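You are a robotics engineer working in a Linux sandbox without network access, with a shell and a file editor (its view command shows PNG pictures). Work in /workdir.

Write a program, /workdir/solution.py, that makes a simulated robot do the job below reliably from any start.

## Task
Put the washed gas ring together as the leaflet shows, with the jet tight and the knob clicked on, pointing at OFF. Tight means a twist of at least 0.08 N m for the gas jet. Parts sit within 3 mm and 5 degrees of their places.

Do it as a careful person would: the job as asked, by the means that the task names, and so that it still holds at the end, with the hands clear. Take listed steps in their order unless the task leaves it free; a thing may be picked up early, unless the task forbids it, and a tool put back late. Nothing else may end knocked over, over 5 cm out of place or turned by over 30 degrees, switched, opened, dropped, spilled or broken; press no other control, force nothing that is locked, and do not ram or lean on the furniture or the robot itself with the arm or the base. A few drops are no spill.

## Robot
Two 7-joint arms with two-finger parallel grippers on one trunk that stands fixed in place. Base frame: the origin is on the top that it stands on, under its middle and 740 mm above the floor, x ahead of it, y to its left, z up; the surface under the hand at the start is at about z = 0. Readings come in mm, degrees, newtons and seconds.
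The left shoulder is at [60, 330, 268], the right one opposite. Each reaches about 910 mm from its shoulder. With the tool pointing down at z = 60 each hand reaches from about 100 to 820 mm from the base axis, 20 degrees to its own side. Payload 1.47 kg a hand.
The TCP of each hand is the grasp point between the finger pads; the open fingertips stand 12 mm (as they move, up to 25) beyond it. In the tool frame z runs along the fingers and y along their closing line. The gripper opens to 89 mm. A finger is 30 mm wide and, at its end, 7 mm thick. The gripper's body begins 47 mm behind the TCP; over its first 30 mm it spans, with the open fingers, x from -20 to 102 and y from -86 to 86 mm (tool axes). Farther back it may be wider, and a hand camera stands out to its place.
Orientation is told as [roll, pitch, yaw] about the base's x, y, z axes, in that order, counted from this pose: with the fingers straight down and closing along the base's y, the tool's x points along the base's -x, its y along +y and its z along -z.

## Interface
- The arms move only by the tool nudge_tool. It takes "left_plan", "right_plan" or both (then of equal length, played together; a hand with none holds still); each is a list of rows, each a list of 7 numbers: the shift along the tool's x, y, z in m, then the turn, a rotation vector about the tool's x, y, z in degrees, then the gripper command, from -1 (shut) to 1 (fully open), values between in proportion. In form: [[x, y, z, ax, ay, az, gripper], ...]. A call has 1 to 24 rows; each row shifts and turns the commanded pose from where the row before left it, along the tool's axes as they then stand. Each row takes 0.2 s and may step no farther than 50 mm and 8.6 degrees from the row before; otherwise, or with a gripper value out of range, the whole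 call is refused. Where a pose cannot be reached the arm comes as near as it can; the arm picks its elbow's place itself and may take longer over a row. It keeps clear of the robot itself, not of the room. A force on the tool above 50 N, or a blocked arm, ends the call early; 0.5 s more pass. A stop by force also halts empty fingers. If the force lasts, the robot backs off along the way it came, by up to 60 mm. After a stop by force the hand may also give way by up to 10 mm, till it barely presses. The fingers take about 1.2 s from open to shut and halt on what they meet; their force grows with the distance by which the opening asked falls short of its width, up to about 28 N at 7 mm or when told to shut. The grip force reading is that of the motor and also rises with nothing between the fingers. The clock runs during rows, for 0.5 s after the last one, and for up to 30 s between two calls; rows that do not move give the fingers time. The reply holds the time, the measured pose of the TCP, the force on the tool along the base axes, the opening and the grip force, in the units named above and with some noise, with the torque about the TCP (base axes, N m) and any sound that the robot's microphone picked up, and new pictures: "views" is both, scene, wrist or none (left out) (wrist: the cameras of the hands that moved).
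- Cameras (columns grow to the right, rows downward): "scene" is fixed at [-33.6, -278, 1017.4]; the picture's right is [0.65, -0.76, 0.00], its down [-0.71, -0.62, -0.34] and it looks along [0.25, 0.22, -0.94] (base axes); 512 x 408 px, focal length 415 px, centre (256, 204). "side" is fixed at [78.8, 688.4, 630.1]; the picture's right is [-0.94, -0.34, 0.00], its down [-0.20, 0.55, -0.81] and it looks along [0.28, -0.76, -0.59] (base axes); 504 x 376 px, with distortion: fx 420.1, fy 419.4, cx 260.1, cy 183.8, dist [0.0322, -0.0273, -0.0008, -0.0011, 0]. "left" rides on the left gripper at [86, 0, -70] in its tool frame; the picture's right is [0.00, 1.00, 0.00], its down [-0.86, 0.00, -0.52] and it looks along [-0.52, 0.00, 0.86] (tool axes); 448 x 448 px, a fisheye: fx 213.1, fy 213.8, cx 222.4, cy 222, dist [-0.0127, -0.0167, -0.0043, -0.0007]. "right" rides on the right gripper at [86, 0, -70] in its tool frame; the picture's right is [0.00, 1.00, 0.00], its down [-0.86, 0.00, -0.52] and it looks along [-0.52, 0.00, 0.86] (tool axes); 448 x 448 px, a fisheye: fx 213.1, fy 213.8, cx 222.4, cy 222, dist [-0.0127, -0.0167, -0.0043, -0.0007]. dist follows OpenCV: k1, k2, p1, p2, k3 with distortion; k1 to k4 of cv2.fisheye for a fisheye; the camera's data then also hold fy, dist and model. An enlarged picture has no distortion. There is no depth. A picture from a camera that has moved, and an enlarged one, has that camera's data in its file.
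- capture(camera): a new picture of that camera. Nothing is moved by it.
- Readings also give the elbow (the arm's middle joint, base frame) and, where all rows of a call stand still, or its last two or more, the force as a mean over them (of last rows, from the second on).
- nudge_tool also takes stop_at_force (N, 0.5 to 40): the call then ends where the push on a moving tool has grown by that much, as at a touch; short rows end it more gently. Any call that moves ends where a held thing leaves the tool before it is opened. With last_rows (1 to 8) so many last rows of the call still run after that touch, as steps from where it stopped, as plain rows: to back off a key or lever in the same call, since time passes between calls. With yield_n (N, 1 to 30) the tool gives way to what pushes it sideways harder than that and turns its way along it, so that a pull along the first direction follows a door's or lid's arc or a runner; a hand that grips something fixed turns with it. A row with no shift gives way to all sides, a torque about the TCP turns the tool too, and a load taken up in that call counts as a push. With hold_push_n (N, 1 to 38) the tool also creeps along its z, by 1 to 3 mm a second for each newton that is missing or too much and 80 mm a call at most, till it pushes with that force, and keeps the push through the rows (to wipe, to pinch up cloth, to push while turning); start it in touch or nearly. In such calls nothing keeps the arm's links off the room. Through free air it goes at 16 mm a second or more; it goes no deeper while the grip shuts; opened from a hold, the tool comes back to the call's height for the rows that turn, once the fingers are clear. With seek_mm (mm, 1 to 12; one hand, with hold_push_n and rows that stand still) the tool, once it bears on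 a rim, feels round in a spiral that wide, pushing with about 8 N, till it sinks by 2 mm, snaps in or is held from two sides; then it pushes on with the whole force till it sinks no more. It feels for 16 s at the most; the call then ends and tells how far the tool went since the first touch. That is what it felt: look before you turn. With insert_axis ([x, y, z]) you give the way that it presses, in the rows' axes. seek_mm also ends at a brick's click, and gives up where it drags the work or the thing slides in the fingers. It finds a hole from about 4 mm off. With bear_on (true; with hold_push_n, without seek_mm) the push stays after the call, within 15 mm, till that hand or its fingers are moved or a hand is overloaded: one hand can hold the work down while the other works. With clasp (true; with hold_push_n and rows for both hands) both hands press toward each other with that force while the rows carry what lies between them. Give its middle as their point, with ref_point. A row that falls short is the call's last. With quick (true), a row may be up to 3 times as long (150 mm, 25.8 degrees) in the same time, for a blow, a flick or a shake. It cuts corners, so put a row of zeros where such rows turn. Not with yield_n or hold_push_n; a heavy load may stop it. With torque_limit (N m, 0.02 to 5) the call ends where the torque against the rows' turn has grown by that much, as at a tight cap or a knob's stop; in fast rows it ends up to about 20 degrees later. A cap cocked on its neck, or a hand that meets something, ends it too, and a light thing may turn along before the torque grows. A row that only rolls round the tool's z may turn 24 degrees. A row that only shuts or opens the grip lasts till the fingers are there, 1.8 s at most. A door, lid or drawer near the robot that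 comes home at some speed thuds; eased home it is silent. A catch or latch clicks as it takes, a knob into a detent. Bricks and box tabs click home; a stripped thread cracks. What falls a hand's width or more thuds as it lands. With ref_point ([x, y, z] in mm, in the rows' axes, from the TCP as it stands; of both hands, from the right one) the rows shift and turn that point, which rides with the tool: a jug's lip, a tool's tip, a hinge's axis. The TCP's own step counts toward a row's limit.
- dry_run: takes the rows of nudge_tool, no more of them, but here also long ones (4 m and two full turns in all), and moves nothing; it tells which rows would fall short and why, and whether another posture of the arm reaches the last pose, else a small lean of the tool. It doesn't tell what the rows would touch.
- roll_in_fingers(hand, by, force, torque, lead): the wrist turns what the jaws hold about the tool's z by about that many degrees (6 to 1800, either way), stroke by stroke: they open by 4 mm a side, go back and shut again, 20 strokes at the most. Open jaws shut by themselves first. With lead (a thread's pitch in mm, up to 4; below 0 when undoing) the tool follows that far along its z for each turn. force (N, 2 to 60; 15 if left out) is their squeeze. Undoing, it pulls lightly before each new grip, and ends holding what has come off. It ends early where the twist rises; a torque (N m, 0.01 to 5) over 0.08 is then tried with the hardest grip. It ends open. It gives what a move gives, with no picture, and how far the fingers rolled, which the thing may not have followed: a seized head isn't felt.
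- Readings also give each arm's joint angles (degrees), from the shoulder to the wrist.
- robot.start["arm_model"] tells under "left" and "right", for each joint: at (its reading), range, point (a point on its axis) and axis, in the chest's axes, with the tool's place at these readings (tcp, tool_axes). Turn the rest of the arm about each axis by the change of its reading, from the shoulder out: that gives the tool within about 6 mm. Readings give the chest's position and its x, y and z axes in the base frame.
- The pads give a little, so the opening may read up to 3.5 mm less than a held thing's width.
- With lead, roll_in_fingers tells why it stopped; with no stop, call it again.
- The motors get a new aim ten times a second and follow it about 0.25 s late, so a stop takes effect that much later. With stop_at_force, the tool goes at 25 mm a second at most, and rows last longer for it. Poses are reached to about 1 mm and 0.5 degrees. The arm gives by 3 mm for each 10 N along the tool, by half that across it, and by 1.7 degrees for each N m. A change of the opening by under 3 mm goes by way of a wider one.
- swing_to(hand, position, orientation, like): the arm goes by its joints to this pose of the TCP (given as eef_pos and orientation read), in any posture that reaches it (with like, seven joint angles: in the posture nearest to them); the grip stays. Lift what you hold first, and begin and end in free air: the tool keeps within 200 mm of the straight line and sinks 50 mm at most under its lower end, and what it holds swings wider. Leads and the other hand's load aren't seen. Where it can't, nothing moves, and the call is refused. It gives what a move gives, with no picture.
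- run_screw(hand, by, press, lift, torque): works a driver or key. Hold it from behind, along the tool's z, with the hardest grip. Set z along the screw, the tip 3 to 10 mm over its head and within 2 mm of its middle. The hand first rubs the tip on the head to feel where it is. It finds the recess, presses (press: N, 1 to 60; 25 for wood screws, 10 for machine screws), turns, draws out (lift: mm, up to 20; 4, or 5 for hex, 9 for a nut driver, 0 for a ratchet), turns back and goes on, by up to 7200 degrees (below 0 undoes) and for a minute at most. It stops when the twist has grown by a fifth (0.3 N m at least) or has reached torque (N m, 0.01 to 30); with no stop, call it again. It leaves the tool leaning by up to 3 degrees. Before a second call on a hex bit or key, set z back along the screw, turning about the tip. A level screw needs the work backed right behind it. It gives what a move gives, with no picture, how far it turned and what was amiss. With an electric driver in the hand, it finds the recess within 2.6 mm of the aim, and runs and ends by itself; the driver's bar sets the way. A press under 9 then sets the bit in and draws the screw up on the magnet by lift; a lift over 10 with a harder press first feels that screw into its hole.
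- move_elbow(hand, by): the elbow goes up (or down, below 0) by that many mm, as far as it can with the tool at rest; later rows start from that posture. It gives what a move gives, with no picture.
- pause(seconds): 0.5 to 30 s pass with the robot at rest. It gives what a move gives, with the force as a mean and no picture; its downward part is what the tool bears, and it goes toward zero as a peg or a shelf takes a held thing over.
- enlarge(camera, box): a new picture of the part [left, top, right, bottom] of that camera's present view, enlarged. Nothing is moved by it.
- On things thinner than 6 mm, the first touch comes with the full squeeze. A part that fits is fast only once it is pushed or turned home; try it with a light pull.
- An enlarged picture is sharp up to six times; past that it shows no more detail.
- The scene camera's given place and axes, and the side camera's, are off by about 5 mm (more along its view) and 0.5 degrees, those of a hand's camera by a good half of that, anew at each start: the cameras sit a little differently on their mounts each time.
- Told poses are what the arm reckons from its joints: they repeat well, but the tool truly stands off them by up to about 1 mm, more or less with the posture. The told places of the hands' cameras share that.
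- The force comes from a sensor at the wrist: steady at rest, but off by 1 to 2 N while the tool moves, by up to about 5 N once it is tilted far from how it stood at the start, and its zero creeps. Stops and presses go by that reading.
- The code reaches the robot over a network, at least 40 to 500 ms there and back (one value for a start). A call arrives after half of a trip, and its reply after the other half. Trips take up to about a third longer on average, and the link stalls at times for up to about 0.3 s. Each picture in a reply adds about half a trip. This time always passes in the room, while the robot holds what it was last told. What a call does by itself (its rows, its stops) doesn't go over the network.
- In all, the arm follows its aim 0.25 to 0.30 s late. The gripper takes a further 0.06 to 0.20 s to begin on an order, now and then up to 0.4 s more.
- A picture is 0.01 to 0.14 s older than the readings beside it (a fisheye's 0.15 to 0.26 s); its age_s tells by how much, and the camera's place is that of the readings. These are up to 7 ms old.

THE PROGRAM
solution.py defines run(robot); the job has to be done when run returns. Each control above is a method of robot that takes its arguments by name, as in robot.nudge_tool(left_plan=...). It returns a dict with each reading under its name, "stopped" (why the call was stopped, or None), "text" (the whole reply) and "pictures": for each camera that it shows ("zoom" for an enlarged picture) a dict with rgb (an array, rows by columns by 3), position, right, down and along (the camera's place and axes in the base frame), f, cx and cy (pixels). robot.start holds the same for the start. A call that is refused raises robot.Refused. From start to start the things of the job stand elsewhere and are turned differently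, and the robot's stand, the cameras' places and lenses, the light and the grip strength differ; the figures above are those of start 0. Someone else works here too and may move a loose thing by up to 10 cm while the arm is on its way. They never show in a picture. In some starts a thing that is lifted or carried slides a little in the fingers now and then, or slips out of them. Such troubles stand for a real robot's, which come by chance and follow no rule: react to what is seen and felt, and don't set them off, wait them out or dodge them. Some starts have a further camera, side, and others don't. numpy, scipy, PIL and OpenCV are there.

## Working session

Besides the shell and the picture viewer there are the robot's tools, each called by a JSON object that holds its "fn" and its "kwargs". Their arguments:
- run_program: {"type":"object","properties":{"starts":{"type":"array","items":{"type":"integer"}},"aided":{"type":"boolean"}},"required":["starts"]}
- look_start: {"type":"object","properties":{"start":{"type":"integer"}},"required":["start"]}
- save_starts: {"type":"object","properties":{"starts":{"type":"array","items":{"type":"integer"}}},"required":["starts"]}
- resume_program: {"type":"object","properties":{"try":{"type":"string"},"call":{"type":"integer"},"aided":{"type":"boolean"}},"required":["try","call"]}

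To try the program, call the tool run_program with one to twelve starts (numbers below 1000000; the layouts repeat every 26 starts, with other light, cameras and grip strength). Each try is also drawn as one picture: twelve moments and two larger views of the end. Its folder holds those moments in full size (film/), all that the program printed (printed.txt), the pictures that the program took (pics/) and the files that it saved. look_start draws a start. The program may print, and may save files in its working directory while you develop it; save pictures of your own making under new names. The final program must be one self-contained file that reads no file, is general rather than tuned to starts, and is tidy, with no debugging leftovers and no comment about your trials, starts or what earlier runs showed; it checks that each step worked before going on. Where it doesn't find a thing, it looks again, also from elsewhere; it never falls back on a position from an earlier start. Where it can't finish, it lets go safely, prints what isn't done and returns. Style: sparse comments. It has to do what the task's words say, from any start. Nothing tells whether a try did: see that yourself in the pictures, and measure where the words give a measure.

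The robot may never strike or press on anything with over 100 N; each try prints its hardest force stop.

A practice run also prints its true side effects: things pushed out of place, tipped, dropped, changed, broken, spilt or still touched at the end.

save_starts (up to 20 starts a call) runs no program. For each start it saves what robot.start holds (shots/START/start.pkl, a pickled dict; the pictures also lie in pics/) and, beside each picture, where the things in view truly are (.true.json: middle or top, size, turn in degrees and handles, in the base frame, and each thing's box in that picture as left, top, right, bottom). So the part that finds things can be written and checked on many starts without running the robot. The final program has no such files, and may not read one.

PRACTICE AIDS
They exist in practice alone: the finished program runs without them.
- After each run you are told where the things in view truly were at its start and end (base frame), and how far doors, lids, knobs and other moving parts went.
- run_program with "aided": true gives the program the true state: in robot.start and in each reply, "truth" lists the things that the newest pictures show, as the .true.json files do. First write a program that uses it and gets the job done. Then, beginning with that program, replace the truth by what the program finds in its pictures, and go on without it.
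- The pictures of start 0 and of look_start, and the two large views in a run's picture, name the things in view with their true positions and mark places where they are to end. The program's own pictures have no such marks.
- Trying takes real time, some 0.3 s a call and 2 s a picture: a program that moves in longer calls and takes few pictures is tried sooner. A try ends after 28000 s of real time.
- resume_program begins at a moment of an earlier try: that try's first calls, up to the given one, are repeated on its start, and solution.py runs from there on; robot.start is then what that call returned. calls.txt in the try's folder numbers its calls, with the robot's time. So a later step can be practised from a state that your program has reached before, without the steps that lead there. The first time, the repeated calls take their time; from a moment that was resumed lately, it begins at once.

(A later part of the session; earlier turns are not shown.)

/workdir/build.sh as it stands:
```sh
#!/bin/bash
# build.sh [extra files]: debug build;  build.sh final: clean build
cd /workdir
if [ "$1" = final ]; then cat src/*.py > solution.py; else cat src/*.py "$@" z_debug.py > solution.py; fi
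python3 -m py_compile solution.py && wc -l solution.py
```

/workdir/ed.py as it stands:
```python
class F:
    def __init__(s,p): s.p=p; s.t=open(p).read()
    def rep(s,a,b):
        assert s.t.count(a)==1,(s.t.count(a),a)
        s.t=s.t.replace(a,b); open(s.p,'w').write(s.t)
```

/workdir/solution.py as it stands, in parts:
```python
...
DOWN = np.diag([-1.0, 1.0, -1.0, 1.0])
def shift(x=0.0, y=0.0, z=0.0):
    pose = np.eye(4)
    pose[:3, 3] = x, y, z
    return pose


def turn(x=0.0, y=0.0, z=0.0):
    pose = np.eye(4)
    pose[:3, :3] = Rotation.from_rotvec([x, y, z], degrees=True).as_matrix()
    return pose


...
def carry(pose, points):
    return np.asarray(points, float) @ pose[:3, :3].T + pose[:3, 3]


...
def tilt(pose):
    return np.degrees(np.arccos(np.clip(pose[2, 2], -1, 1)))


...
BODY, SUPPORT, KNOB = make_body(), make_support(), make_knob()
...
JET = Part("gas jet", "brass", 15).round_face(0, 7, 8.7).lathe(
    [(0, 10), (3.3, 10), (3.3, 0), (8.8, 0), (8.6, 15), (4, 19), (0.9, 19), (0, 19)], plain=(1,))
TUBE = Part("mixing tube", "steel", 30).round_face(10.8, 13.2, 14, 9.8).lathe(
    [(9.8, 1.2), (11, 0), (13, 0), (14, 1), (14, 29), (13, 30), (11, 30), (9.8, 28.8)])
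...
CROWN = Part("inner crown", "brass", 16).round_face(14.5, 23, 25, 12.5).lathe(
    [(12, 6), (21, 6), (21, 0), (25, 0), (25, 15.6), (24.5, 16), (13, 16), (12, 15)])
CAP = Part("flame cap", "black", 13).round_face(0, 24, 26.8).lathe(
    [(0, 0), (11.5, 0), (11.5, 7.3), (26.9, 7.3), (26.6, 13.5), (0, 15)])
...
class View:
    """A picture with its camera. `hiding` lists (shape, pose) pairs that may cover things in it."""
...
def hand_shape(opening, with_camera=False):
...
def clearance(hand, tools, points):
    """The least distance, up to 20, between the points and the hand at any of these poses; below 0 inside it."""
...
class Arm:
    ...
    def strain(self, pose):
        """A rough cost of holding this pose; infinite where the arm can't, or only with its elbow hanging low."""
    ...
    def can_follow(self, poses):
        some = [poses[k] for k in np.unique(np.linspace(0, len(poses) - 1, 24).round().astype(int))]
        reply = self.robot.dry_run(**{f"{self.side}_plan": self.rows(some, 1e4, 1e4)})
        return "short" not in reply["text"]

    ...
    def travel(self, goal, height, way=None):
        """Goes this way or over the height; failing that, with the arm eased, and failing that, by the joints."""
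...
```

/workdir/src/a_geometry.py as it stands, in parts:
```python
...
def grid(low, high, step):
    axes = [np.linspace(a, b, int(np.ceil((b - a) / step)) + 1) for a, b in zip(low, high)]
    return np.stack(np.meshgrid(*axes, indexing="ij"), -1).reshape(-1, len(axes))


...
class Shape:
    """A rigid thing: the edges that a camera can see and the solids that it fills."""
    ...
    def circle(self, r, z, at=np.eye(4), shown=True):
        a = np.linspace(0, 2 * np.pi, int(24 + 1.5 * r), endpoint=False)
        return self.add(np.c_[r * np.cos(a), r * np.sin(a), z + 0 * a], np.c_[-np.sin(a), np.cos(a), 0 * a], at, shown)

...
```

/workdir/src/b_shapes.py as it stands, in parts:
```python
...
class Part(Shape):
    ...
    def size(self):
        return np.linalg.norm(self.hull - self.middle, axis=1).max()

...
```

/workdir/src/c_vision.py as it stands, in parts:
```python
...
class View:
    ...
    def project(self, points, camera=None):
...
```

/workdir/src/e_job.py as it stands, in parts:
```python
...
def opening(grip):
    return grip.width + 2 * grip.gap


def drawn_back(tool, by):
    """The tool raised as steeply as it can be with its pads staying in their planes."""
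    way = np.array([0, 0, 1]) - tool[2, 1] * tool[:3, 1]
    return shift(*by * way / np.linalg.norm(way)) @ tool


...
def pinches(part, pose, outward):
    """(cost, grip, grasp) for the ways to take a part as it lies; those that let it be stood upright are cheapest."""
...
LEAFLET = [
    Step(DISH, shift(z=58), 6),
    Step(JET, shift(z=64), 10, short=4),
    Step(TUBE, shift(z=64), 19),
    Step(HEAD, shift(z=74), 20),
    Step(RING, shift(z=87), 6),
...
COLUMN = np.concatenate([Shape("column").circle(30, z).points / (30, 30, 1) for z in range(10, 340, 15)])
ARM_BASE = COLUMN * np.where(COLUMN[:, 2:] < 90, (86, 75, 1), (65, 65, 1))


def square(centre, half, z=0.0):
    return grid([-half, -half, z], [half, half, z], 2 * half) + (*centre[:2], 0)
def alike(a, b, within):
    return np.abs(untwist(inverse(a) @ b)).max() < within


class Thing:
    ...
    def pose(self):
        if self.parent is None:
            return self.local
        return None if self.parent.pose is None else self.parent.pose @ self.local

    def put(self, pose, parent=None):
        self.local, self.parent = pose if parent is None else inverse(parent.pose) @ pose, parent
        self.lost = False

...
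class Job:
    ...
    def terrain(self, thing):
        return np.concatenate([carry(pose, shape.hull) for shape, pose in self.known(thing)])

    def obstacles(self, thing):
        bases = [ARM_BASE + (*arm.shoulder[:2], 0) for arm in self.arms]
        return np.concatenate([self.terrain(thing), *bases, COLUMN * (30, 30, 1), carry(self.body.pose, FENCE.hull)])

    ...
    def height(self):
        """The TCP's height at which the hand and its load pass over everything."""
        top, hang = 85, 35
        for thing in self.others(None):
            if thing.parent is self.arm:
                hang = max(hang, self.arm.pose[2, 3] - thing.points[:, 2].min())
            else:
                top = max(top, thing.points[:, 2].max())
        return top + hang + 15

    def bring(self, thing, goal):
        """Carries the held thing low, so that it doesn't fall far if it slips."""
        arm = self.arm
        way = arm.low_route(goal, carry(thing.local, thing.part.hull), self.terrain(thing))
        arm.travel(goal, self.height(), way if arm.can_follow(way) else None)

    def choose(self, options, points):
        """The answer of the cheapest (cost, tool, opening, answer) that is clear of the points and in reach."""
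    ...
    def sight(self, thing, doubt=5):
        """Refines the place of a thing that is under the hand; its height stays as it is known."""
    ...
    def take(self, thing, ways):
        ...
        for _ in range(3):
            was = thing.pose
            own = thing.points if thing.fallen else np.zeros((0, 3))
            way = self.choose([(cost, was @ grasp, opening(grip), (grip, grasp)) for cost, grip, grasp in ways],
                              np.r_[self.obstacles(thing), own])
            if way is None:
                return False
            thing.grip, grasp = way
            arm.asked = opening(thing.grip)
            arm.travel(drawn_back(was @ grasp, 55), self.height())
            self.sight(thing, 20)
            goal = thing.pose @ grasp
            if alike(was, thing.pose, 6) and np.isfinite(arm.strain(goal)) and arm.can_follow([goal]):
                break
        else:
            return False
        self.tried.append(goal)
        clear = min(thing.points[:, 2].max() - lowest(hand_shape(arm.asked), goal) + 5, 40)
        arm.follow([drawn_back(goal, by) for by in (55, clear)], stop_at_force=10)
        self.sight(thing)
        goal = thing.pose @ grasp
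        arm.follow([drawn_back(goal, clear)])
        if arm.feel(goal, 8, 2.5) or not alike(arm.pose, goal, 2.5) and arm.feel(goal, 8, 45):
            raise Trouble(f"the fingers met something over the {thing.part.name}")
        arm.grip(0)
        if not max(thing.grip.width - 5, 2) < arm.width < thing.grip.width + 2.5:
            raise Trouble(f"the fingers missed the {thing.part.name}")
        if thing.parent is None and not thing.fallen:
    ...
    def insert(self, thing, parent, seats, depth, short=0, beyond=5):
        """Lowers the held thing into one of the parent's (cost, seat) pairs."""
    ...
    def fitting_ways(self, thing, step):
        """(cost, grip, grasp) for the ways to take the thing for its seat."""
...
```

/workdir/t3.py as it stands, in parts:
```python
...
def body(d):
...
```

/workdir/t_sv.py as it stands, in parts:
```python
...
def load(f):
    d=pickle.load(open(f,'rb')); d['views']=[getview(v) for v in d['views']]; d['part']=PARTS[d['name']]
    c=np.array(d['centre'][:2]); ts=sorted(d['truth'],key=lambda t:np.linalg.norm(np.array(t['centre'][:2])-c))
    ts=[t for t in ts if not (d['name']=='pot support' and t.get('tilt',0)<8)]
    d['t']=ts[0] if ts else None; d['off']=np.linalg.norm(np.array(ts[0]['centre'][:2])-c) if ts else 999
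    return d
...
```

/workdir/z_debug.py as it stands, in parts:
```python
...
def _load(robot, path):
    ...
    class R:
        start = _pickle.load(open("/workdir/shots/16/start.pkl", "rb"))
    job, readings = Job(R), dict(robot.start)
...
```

View /workdir/s416.png

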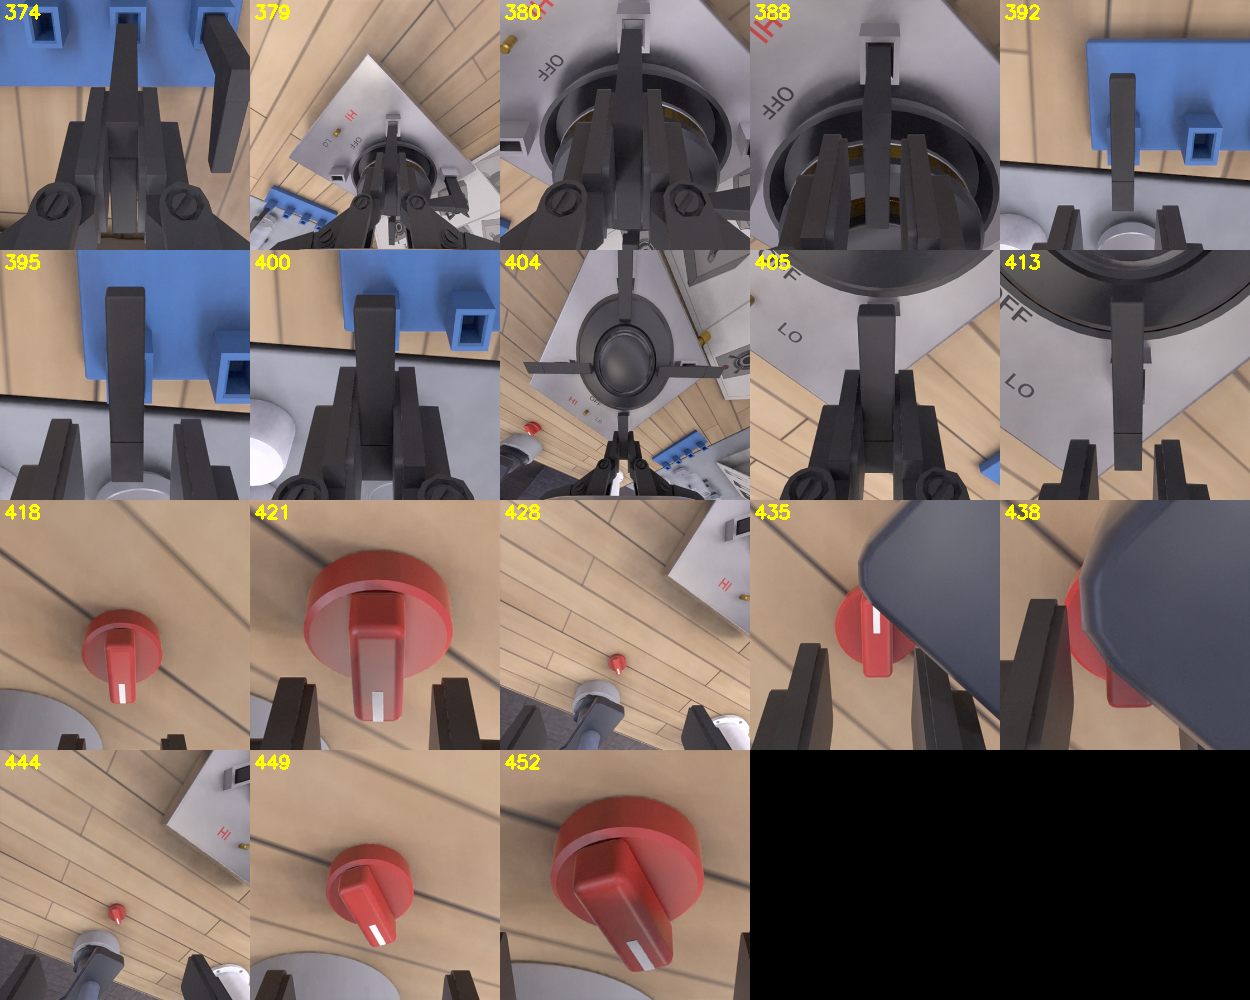

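```bash
cd /workdir; ls runs/051_start416/pics | tail -32 | grep png | tr '\n' ' '; tail -n +410 runs/051_start416/calls.txt | tr '\n' ';'; python3 - <<'E'
import json,cv2,numpy as np
for n in (418,421,428,435,438,444,449,452):
    d=json.load(open(f'runs/051_start416/pics/{n}_zoom.json'))
    print(n,{k:(np.round(v,2).tolist() if not isinstance(v,(str,type(None))) else v) for k,v in d.items() if k in('position','along','down','f')})
a=[cv2.resize((255*(cv2.imread(f'runs/051_start416/pics/{n}_zoom.png')/255)**0.6).astype(np.uint8),(640,640),interpolation=cv2.INTER_CUBIC) for n in (428,404)]
cv2.imwrite('s.png',np.hstack(a))
E
```

```text
418_zoom.png 421_zoom.png 428_zoom.png 435_zoom.png 438_zoom.png 444_zoom.png 449_zoom.png 452_zoom.png 457_zoom.png 462_zoom.png 470_zoom.png 473_zoom.png 478_zoom.png 483_zoom.png 484_zoom.png 491_zoom.png 410 864.9 s dry_run;411 867.3 s nudge_tool;412 867.9 s enlarge;413 869.6 s nudge_tool;414 873.0 s nudge_tool;415 874.8 s nudge_tool;416 876.3 s nudge_tool;417 876.8 s enlarge;418 878.4 s dry_run;419 878.8 s dry_run;420 882.6 s nudge_tool;421 883.1 s enlarge;422 886.7 s nudge_tool;423 888.2 s nudge_tool;424 889.8 s nudge_tool;425 891.4 s move_elbow;426 892.6 s move_elbow;427 893.1 s dry_run;428 896.4 s nudge_tool;429 897.0 s enlarge;430 897.8 s dry_run;431 900.8 s nudge_tool;432 901.2 s enlarge;433 902.9 s nudge_tool;434 905.4 s nudge_tool;435 907.2 s nudge_tool;436 908.7 s nudge_tool;437 909.2 s enlarge;438 910.0 s dry_run;439 910.4 s dry_run;440 916.4 s nudge_tool;441 917.9 s nudge_tool;442 918.3 s enlarge;443 919.4 s enlarge;444 921.5 s nudge_tool;445 923.0 s nudge_tool;446 928.0 s nudge_tool;447 929.9 s nudge_tool;448 931.6 s nudge_tool;449 932.0 s enlarge;450 933.6 s move_elbow;451 939.5 s nudge_tool;452 942.0 s nudge_tool;418 {'position':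 [183.1, 80.6, 138.2], 'down': [-0.51, -0.47, 0.72], 'along': [-0.53, -0.49, -0.69], 'f': 661.6}
421 {'position': [175.8, 80.9, 103.4], 'down': [-0.49, -0.48, 0.72], 'along': [-0.51, -0.51, -0.69], 'f': 1014.3}
428 {'position': [245.2, 91.1, 320.6], 'down': [-0.74, -0.43, 0.52], 'along': [-0.45, -0.26, -0.86], 'f': 317.1}
435 {'position': [56.6, -35.8, 182.7], 'down': [0.7, 0.66, 0.28], 'along': [0.21, 0.19, -0.96], 'f': 769.7}
438 {'position': [56.8, -35.8, 147.9], 'down': [0.7, 0.66, 0.28], 'along': [0.21, 0.19, -0.96], 'f': 1018.7}
444 {'position': [246.1, 90.6, 320.1], 'down': [-0.74, -0.43, 0.51], 'along': [-0.44, -0.26, -0.86], 'f': 318.2}
449 {'position': [197.7, 47.4, 127.9], 'down': [-0.64, -0.27, 0.72], 'along': [-0.66, -0.28, -0.7], 'f': 673.0}
452 {'position': [197.4, 49.6, 101.7], 'down': [-0.64, -0.28, 0.72], 'along': [-0.66, -0.29, -0.69], 'f': 1035.3}
```

View /workdir/s.png

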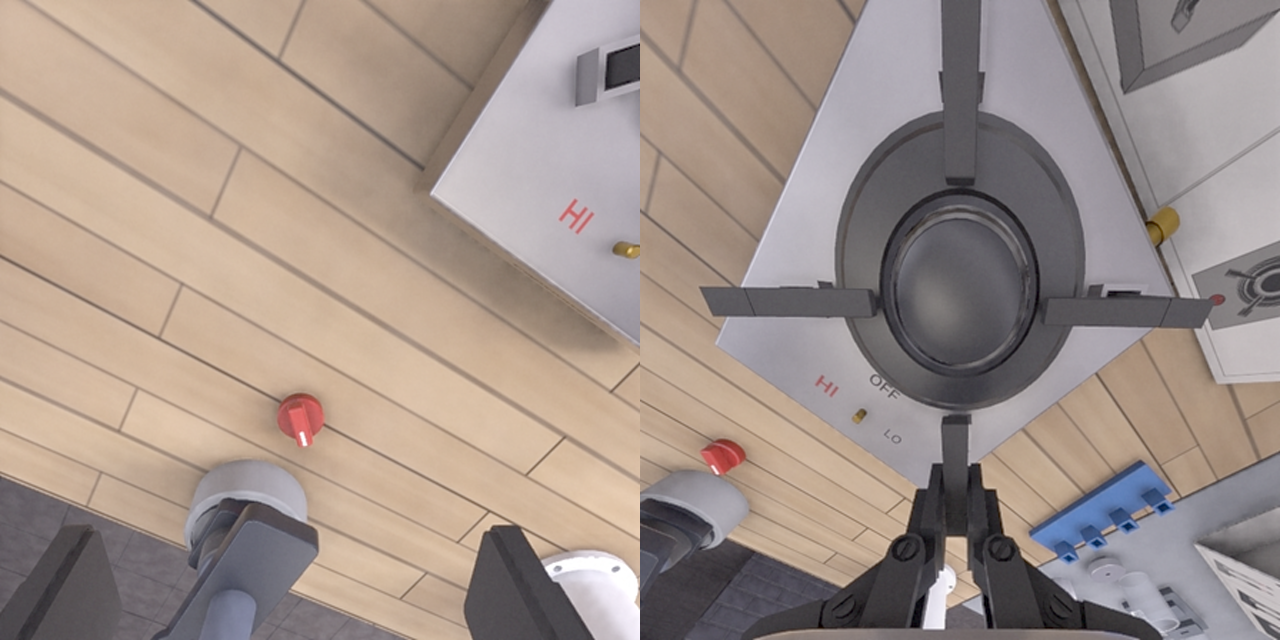

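```bash
cd /workdir; cat > post.py <<'E'
import json,cv2,glob,numpy as np,os
from solution import *
def load(f):
    d=json.load(open(f[:-4]+'.json')); d['rgb']=cv2.imread(f)[:,:,::-1].copy(); return View(d),d['rgb']
def cands(runs):
    out=[]
    for r in runs:
        for f in sorted(glob.glob(f'runs/{r}/pics/*_zoom.png')):
            d=json.load(open(f[:-4]+'.json')); p=np.array(d['position'])
            if p[2]>500: continue
            R=np.array([d['right'],d['down'],d['along']]); 
            ok=True
            for q in ((0,0,0),(50,0,110),(0,0,130)):
                l=R@(np.array(q)-p); u=d['f']*l[:2]/l[2]
                ok&=l[2]>0 and abs(u[0])<d['cx']*0.9 and abs(u[1])<d['cy']*0.9
            if ok: out.append((f,p.round(),round(d['f']/np.linalg.norm(p),2)))
    return out
if __name__=='__main__':
    rs=[os.path.basename(r) for r in glob.glob('runs/05[01]_*')+glob.glob('runs/048_*')]
    for c in sorted(cands(rs),key=lambda c:-c[2])[:25]: print(c)
E
python3 post.py
```

```text
('runs/051_start412/pics/245_zoom.png', array([256., -82., 320.]), np.float64(2.16))
('runs/050_start404/pics/205_zoom.png', array([390., -43., 159.]), np.float64(1.56))
('runs/048_start352/pics/227_zoom.png', array([249., -23., 320.]), np.float64(0.92))
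('runs/048_start363/pics/253_zoom.png', array([ 227., -476.,   91.]), np.float64(0.83))
('runs/048_start332/pics/202_zoom.png', array([ 214., -493.,   91.]), np.float64(0.81))
('runs/051_start416/pics/428_zoom.png', array([245.,  91., 321.]), np.float64(0.77))
('runs/051_start416/pics/444_zoom.png', array([246.,  91., 320.]), np.float64(0.77))
('runs/048_start352/pics/080_zoom.png', array([198., 176., 319.]), np.float64(0.77))
('runs/048_start352/pics/139_zoom.png', array([198., 176., 319.]), np.float64(0.77))
('runs/048_start352/pics/208_zoom.png', array([198., 176., 320.]), np.float64(0.77))
('runs/048_start352/pics/223_zoom.png', array([206., 168., 320.]), np.float64(0.77))
('runs/048_start363/pics/054_zoom.png', array([256.,  38., 320.]), np.float64(0.77))
('runs/050_start403/pics/053_zoom.png', array([255.,  38., 320.]), np.float64(0.76))
('runs/050_start402/pics/100_zoom.png', array([377.,  64., 320.]), np.float64(0.76))
('runs/048_start352/pics/117_zoom.png', array([146., 229., 320.]), np.float64(0.76))
('runs/048_start352/pics/175_zoom.png', array([146., 229., 320.]), np.float64(0.76))
('runs/051_start421/pics/067_zoom.png', array([408.,  85., 319.]), np.float64(0.71))
('runs/051_start421/pics/053_zoom.png', array([ 408., -135.,  319.]), np.float64(0.69))
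('runs/051_start421/pics/060_zoom.png', array([213., 143., 319.]), np.float64(0.67))
('runs/048_start338/pics/318_zoom.png', array([292., 131., 320.]), np.float64(0.61))
('runs/048_start338/pics/326_zoom.png', array([334., -29., 320.]), np.float64(0.6))
('runs/051_start412/pics/235_zoom.png', array([348.,  50., 320.]), np.float64(0.59))
('runs/048_start352/pics/234_zoom.png', array([343.,  27., 320.]), np.float64(0.59))
('runs/050_start404/pics/078_zoom.png', array([486., 138., 320.]), np.float64(0.58))
('runs/048_start352/pics/237_zoom.png', array([300., 186., 320.]), np.float64(0.58))
```

```bash
cd /workdir; cat > post2.py <<'E'
from post import *
import sys
fs=['runs/051_start412/pics/245_zoom.png','runs/050_start404/pics/205_zoom.png','runs/048_start363/pics/253_zoom.png','runs/048_start352/pics/117_zoom.png','runs/051_start416/pics/428_zoom.png','runs/051_start416/pics/435_zoom.png']
M=Shape('m')
exec(sys.argv[1] if len(sys.argv)>1 else '')
ims=[]
for f in fs:
    v,rgb=load(f)
    u=v.project(grid([-80,-70,0],[110,70,170],500)); lo,hi=u.min(0),u.max(0); c=(lo+hi)/2; h=(hi-lo).max()/2
    if '435' in f: c=v.size/2; h=v.size[0]/2
    s=420/(2*h); A=np.array([[s,0,-(c[0]-h)*s],[0,s,-(c[1]-h)*s]])
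    im=cv2.warpAffine((255*(rgb/255)**0.55).astype(np.uint8),A,(420,420),flags=cv2.INTER_CUBIC)
    for p in v.project(M.points) if len(M.points) else []:
        q=A@np.r_[p,1]
        if np.abs(q).max()<2000: cv2.circle(im,tuple(q.round().astype(int).tolist()),1,(0,255,0),-1)
    print(f,v.pose[:3,3].round(),A.round(3).tolist())
    ims.append(im[:,:,::-1])
cv2.imwrite('s.png',np.vstack([np.hstack(ims[:3]),np.hstack(ims[3:])]))
E
python3 post2.py "M.circle(45,0).circle(45,20).rectangle(-20,70,-25,25,110,step=5)"
```

```text
runs/051_start412/pics/245_zoom.png [256. -82. 320.] [[0.521, 0.0, 16.813], [0.0, 0.521, -148.042]]
runs/050_start404/pics/205_zoom.png [390. -43. 159.] [[1.027, 0.0, 30.092], [0.0, 1.027, -309.348]]
runs/048_start363/pics/253_zoom.png [ 227. -476.   91.] [[1.774, 0.0, -25.926], [0.0, 1.774, -814.274]]
runs/048_start352/pics/117_zoom.png [146. 229. 320.] [[1.494, 0.0, -156.886], [0.0, 1.494, -407.154]]
runs/051_start416/pics/428_zoom.png [245.  91. 321.] [[1.469, 0.0, -50.467], [0.0, 1.469, -376.453]]
runs/051_start416/pics/435_zoom.png [ 57. -36. 183.] [[0.938, 0.0, -0.0], [0.0, 0.938, -0.0]]
```

View /workdir/s.png

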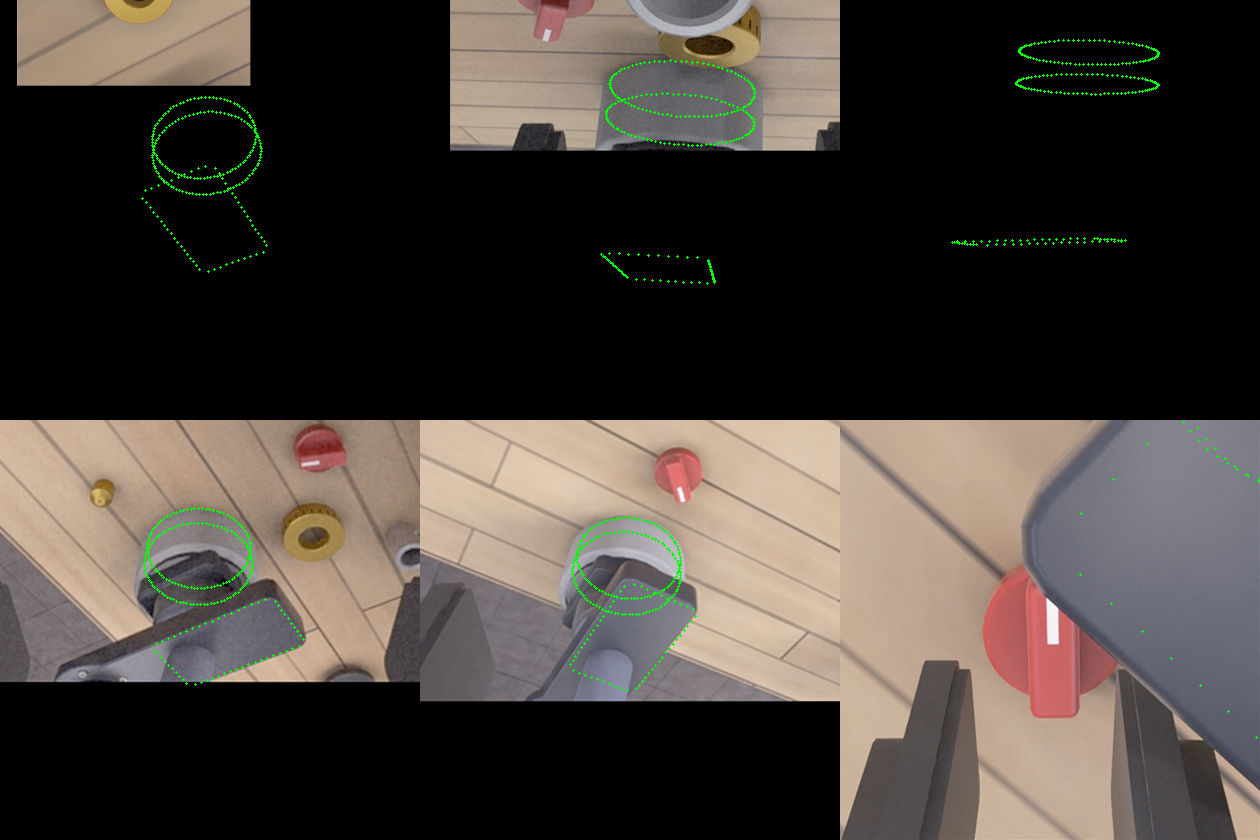

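```bash
cd /workdir; sed -i "s#^fs=.*#fs=['runs/048_start352/pics/227_zoom.png','runs/050_start402/pics/100_zoom.png','runs/051_start416/pics/438_zoom.png','runs/048_start352/pics/117_zoom.png','runs/051_start416/pics/428_zoom.png','runs/051_start416/pics/435_zoom.png']#; s#if '435' in f#if '/43' in f#" post2.py; python3 post2.py "M.circle(48,0).circle(48,36).rectangle(-110,74,-27,27,110,step=4).rectangle(-110,74,-27,27,98,step=4)" >/dev/null
```

```text
(no output)
```

View /workdir/s.png

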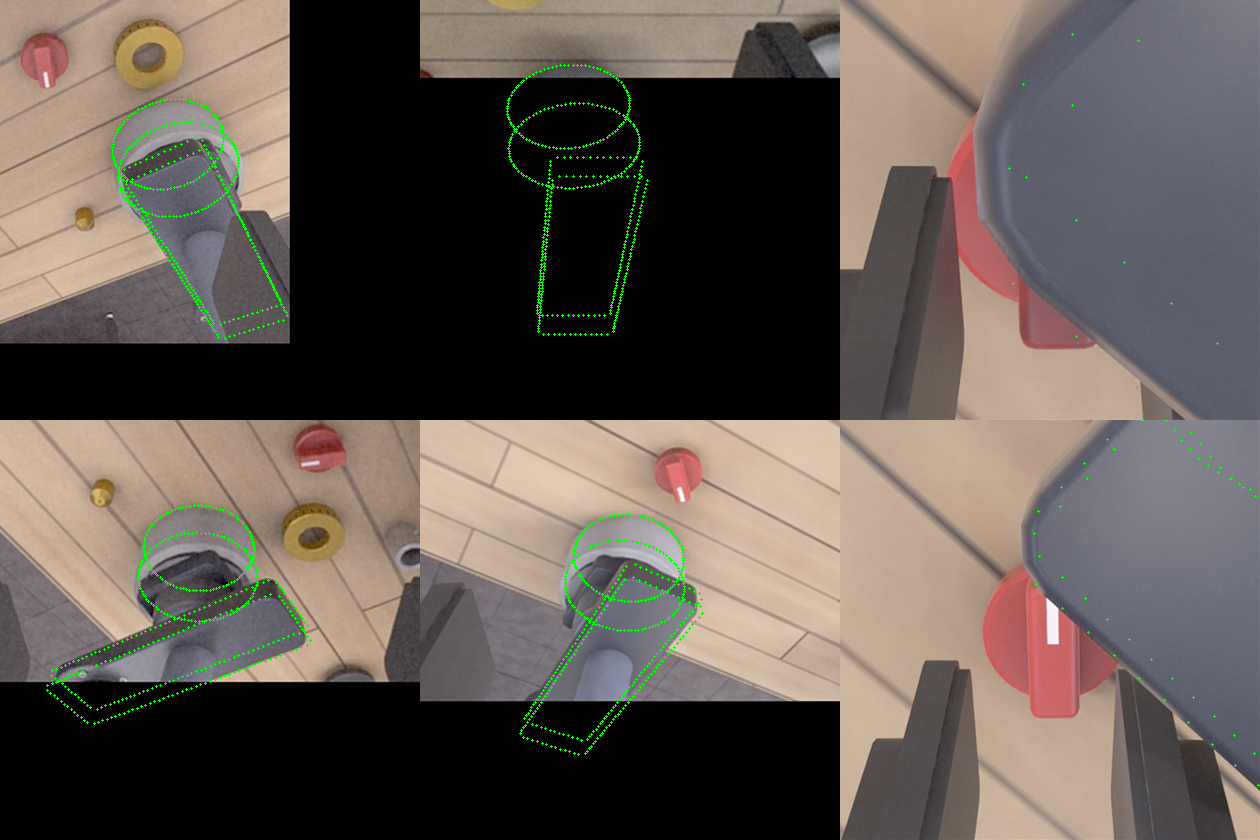

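```bash
cd /workdir; python3 - <<'E'
import sys; sys.path.insert(0,'/workdir')
from ed import F
f=F('src/e_job.py')
f.rep('''ARM_BASE = COLUMN * np.where(COLUMN[:, 2:] < 90, (86, 75, 1), (65, 65, 1))
''','''ARM_BASE = COLUMN * np.where(COLUMN[:, 2:] < 90, (86, 75, 1), (65, 65, 1))
POST = COLUMN * (30, 30, 1)
POST_FOOT = np.r_[COLUMN[COLUMN[:, 2] < 50] * (51, 51, 1), grid([-112, -30, 95], [77, 30, 113], 9)]  # and its plate
''')
f.rep('''*bases, COLUMN * (30, 30, 1), carry(''','''*bases, POST, POST_FOOT, carry(''')
f.rep('''        top, hang = 85, 35
''','''        top, hang = POST_FOOT[:, 2].max(), 35
''')
f.rep('''carry(thing.local, thing.part.hull), self.terrain(thing))
''','''carry(thing.local, thing.part.hull), np.r_[self.terrain(thing), POST_FOOT])
''')
f.rep('''            arm.asked = opening(thing.grip)
            arm.travel(drawn_back(was @ grasp, 55), self.height())
            self.sight(thing, 20)
            goal = thing.pose @ grasp
            if alike(was, thing.pose, 6) and np.isfinite(arm.strain(goal)) and arm.can_follow([goal]):
                break
        else:
            return False
        self.tried.append(goal)
''','''            arm.asked = opening(thing.grip)
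            self.tried.append(was @ grasp)
            arm.travel(drawn_back(was @ grasp, 55), self.height())
            self.sight(thing, 20)
            goal = thing.pose @ grasp
            if not alike(was, thing.pose, 6):
                self.tried.pop()
            elif np.isfinite(arm.strain(goal)) and arm.can_follow([goal]):
                break
        else:
            return False
''')
E
./build.sh final; awk 'length>120{print FILENAME": "FNR}' solution.py
cat > near.py <<'E'
import pickle,sys,time
from solution import *
class R:
    start=pickle.load(open('/workdir/shots/16/start.pkl','rb'))
    def dry_run(self,**k): return {'text':'ok'}
cases=[(TUBE,85,5,0),(CROWN,97,-22,0),(KNOB,100,21,-57),(TUBE,92,-40,0),(CROWN,81,-63,0),(KNOB,103,8,224),(CAP,83,-66,0),(JET,53,93,0),(KNOB,28,120,226),(JET,118,-47,0),(JET,90,0,0),(CAP,90,10,0),(JET,20,70,0),(KNOB,80,45,30),(CAP,20,-85,0)]
for part,x,y,a in cases:
    j=Job(R()); j.body.put(shift(362,-25)); 
    t=next(t for t in j.things if t.part is part); t.put(shift(x,y)@turn(z=a))
    step=next(s for s in LEAFLET if s.part is part)
    out=[]
    for arm,ways in ((j.arms[0],j.fitting_ways(t,step)),*[(arm,list(pinches(part,t.pose,t.middle-arm.shoulder))) for arm in j.arms]):
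        j.arm=arm
        w=j.choose([(c,t.pose@g,opening(gr),(gr,g)) for c,gr,g in ways],j.obstacles(t))
        out.append(None if w is None else (round(tilt(t.pose@w[1]@DOWN)),round(clearance(hand_shape(opening(w[0]),True),[t.pose@w[1]],POST_FOOT),1)))
    print(part.name,x,y,out)
E
python3 near.py
```

```text
1657 solution.py
mixing tube 85 5 [None, (17, np.float64(9.6)), (17, np.float64(10.2))]
inner crown 97 -22 [None, (15, np.float64(7.6)), (15, np.float64(7.5))]
gas knob 100 21 [None, (15, np.float64(7.3)), (15, np.float64(7.4))]
mixing tube 92 -40 [None, (15, np.float64(8.0)), (15, np.float64(7.9))]
inner crown 81 -63 [None, (15, np.float64(9.1)), (15, np.float64(9.9))]
gas knob 103 8 [None, (15, np.float64(8.0)), (15, np.float64(8.0))]
flame cap 83 -66 [None, (15, np.float64(10.0)), (15, np.float64(10.6))]
gas jet 53 93 [(0, np.float64(4.6)), (15, np.float64(20.0)), (5, np.float64(9.2))]
gas knob 28 120 [(0, np.float64(20.0)), (0, np.float64(12.9)), (15, np.float64(9.7))]
gas jet 118 -47 [None, (15, np.float64(15.9)), (15, np.float64(18.1))]
gas jet 90 0 [None, (17, np.float64(9.4)), (17, np.float64(9.4))]
flame cap 90 10 [None, (17, np.float64(8.4)), (17, np.float64(10.0))]
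gas jet 20 70 [None, (17, np.float64(9.1)), (17, np.float64(5.0))]
gas knob 80 45 [None, (17, np.float64(12.2)), (17, np.float64(12.2))]
flame cap 20 -85 [None, (5, np.float64(7.1)), (15, np.float64(13.4))]
```

```bash
cd /workdir; sed -i 's/grid(\[-112, -30, 95\], \[77, 30, 113\], 9)/grid([-112, -29, 96], [76, 29, 111], 9)/' src/e_job.py; ./build.sh final; python3 near.py | sed 's/np.float64//g' | sed -n '5p;10p'; ./build.sh; python3 -c "print([(n,n%26) for n in (424,425,430,434,435,437,438,442,444,428,426,463)])"
```

```text
1657 solution.py
inner crown 81 -63 [None, (15, (11.4)), (15, (12.1))]
gas jet 118 -47 [(0, (1.5)), (15, (18.2)), (15, (20.0))]
1941 solution.py
[(424, 8), (425, 9), (430, 14), (434, 18), (435, 19), (437, 21), (438, 22), (442, 0), (444, 2), (428, 12), (426, 10), (463, 21)]
```

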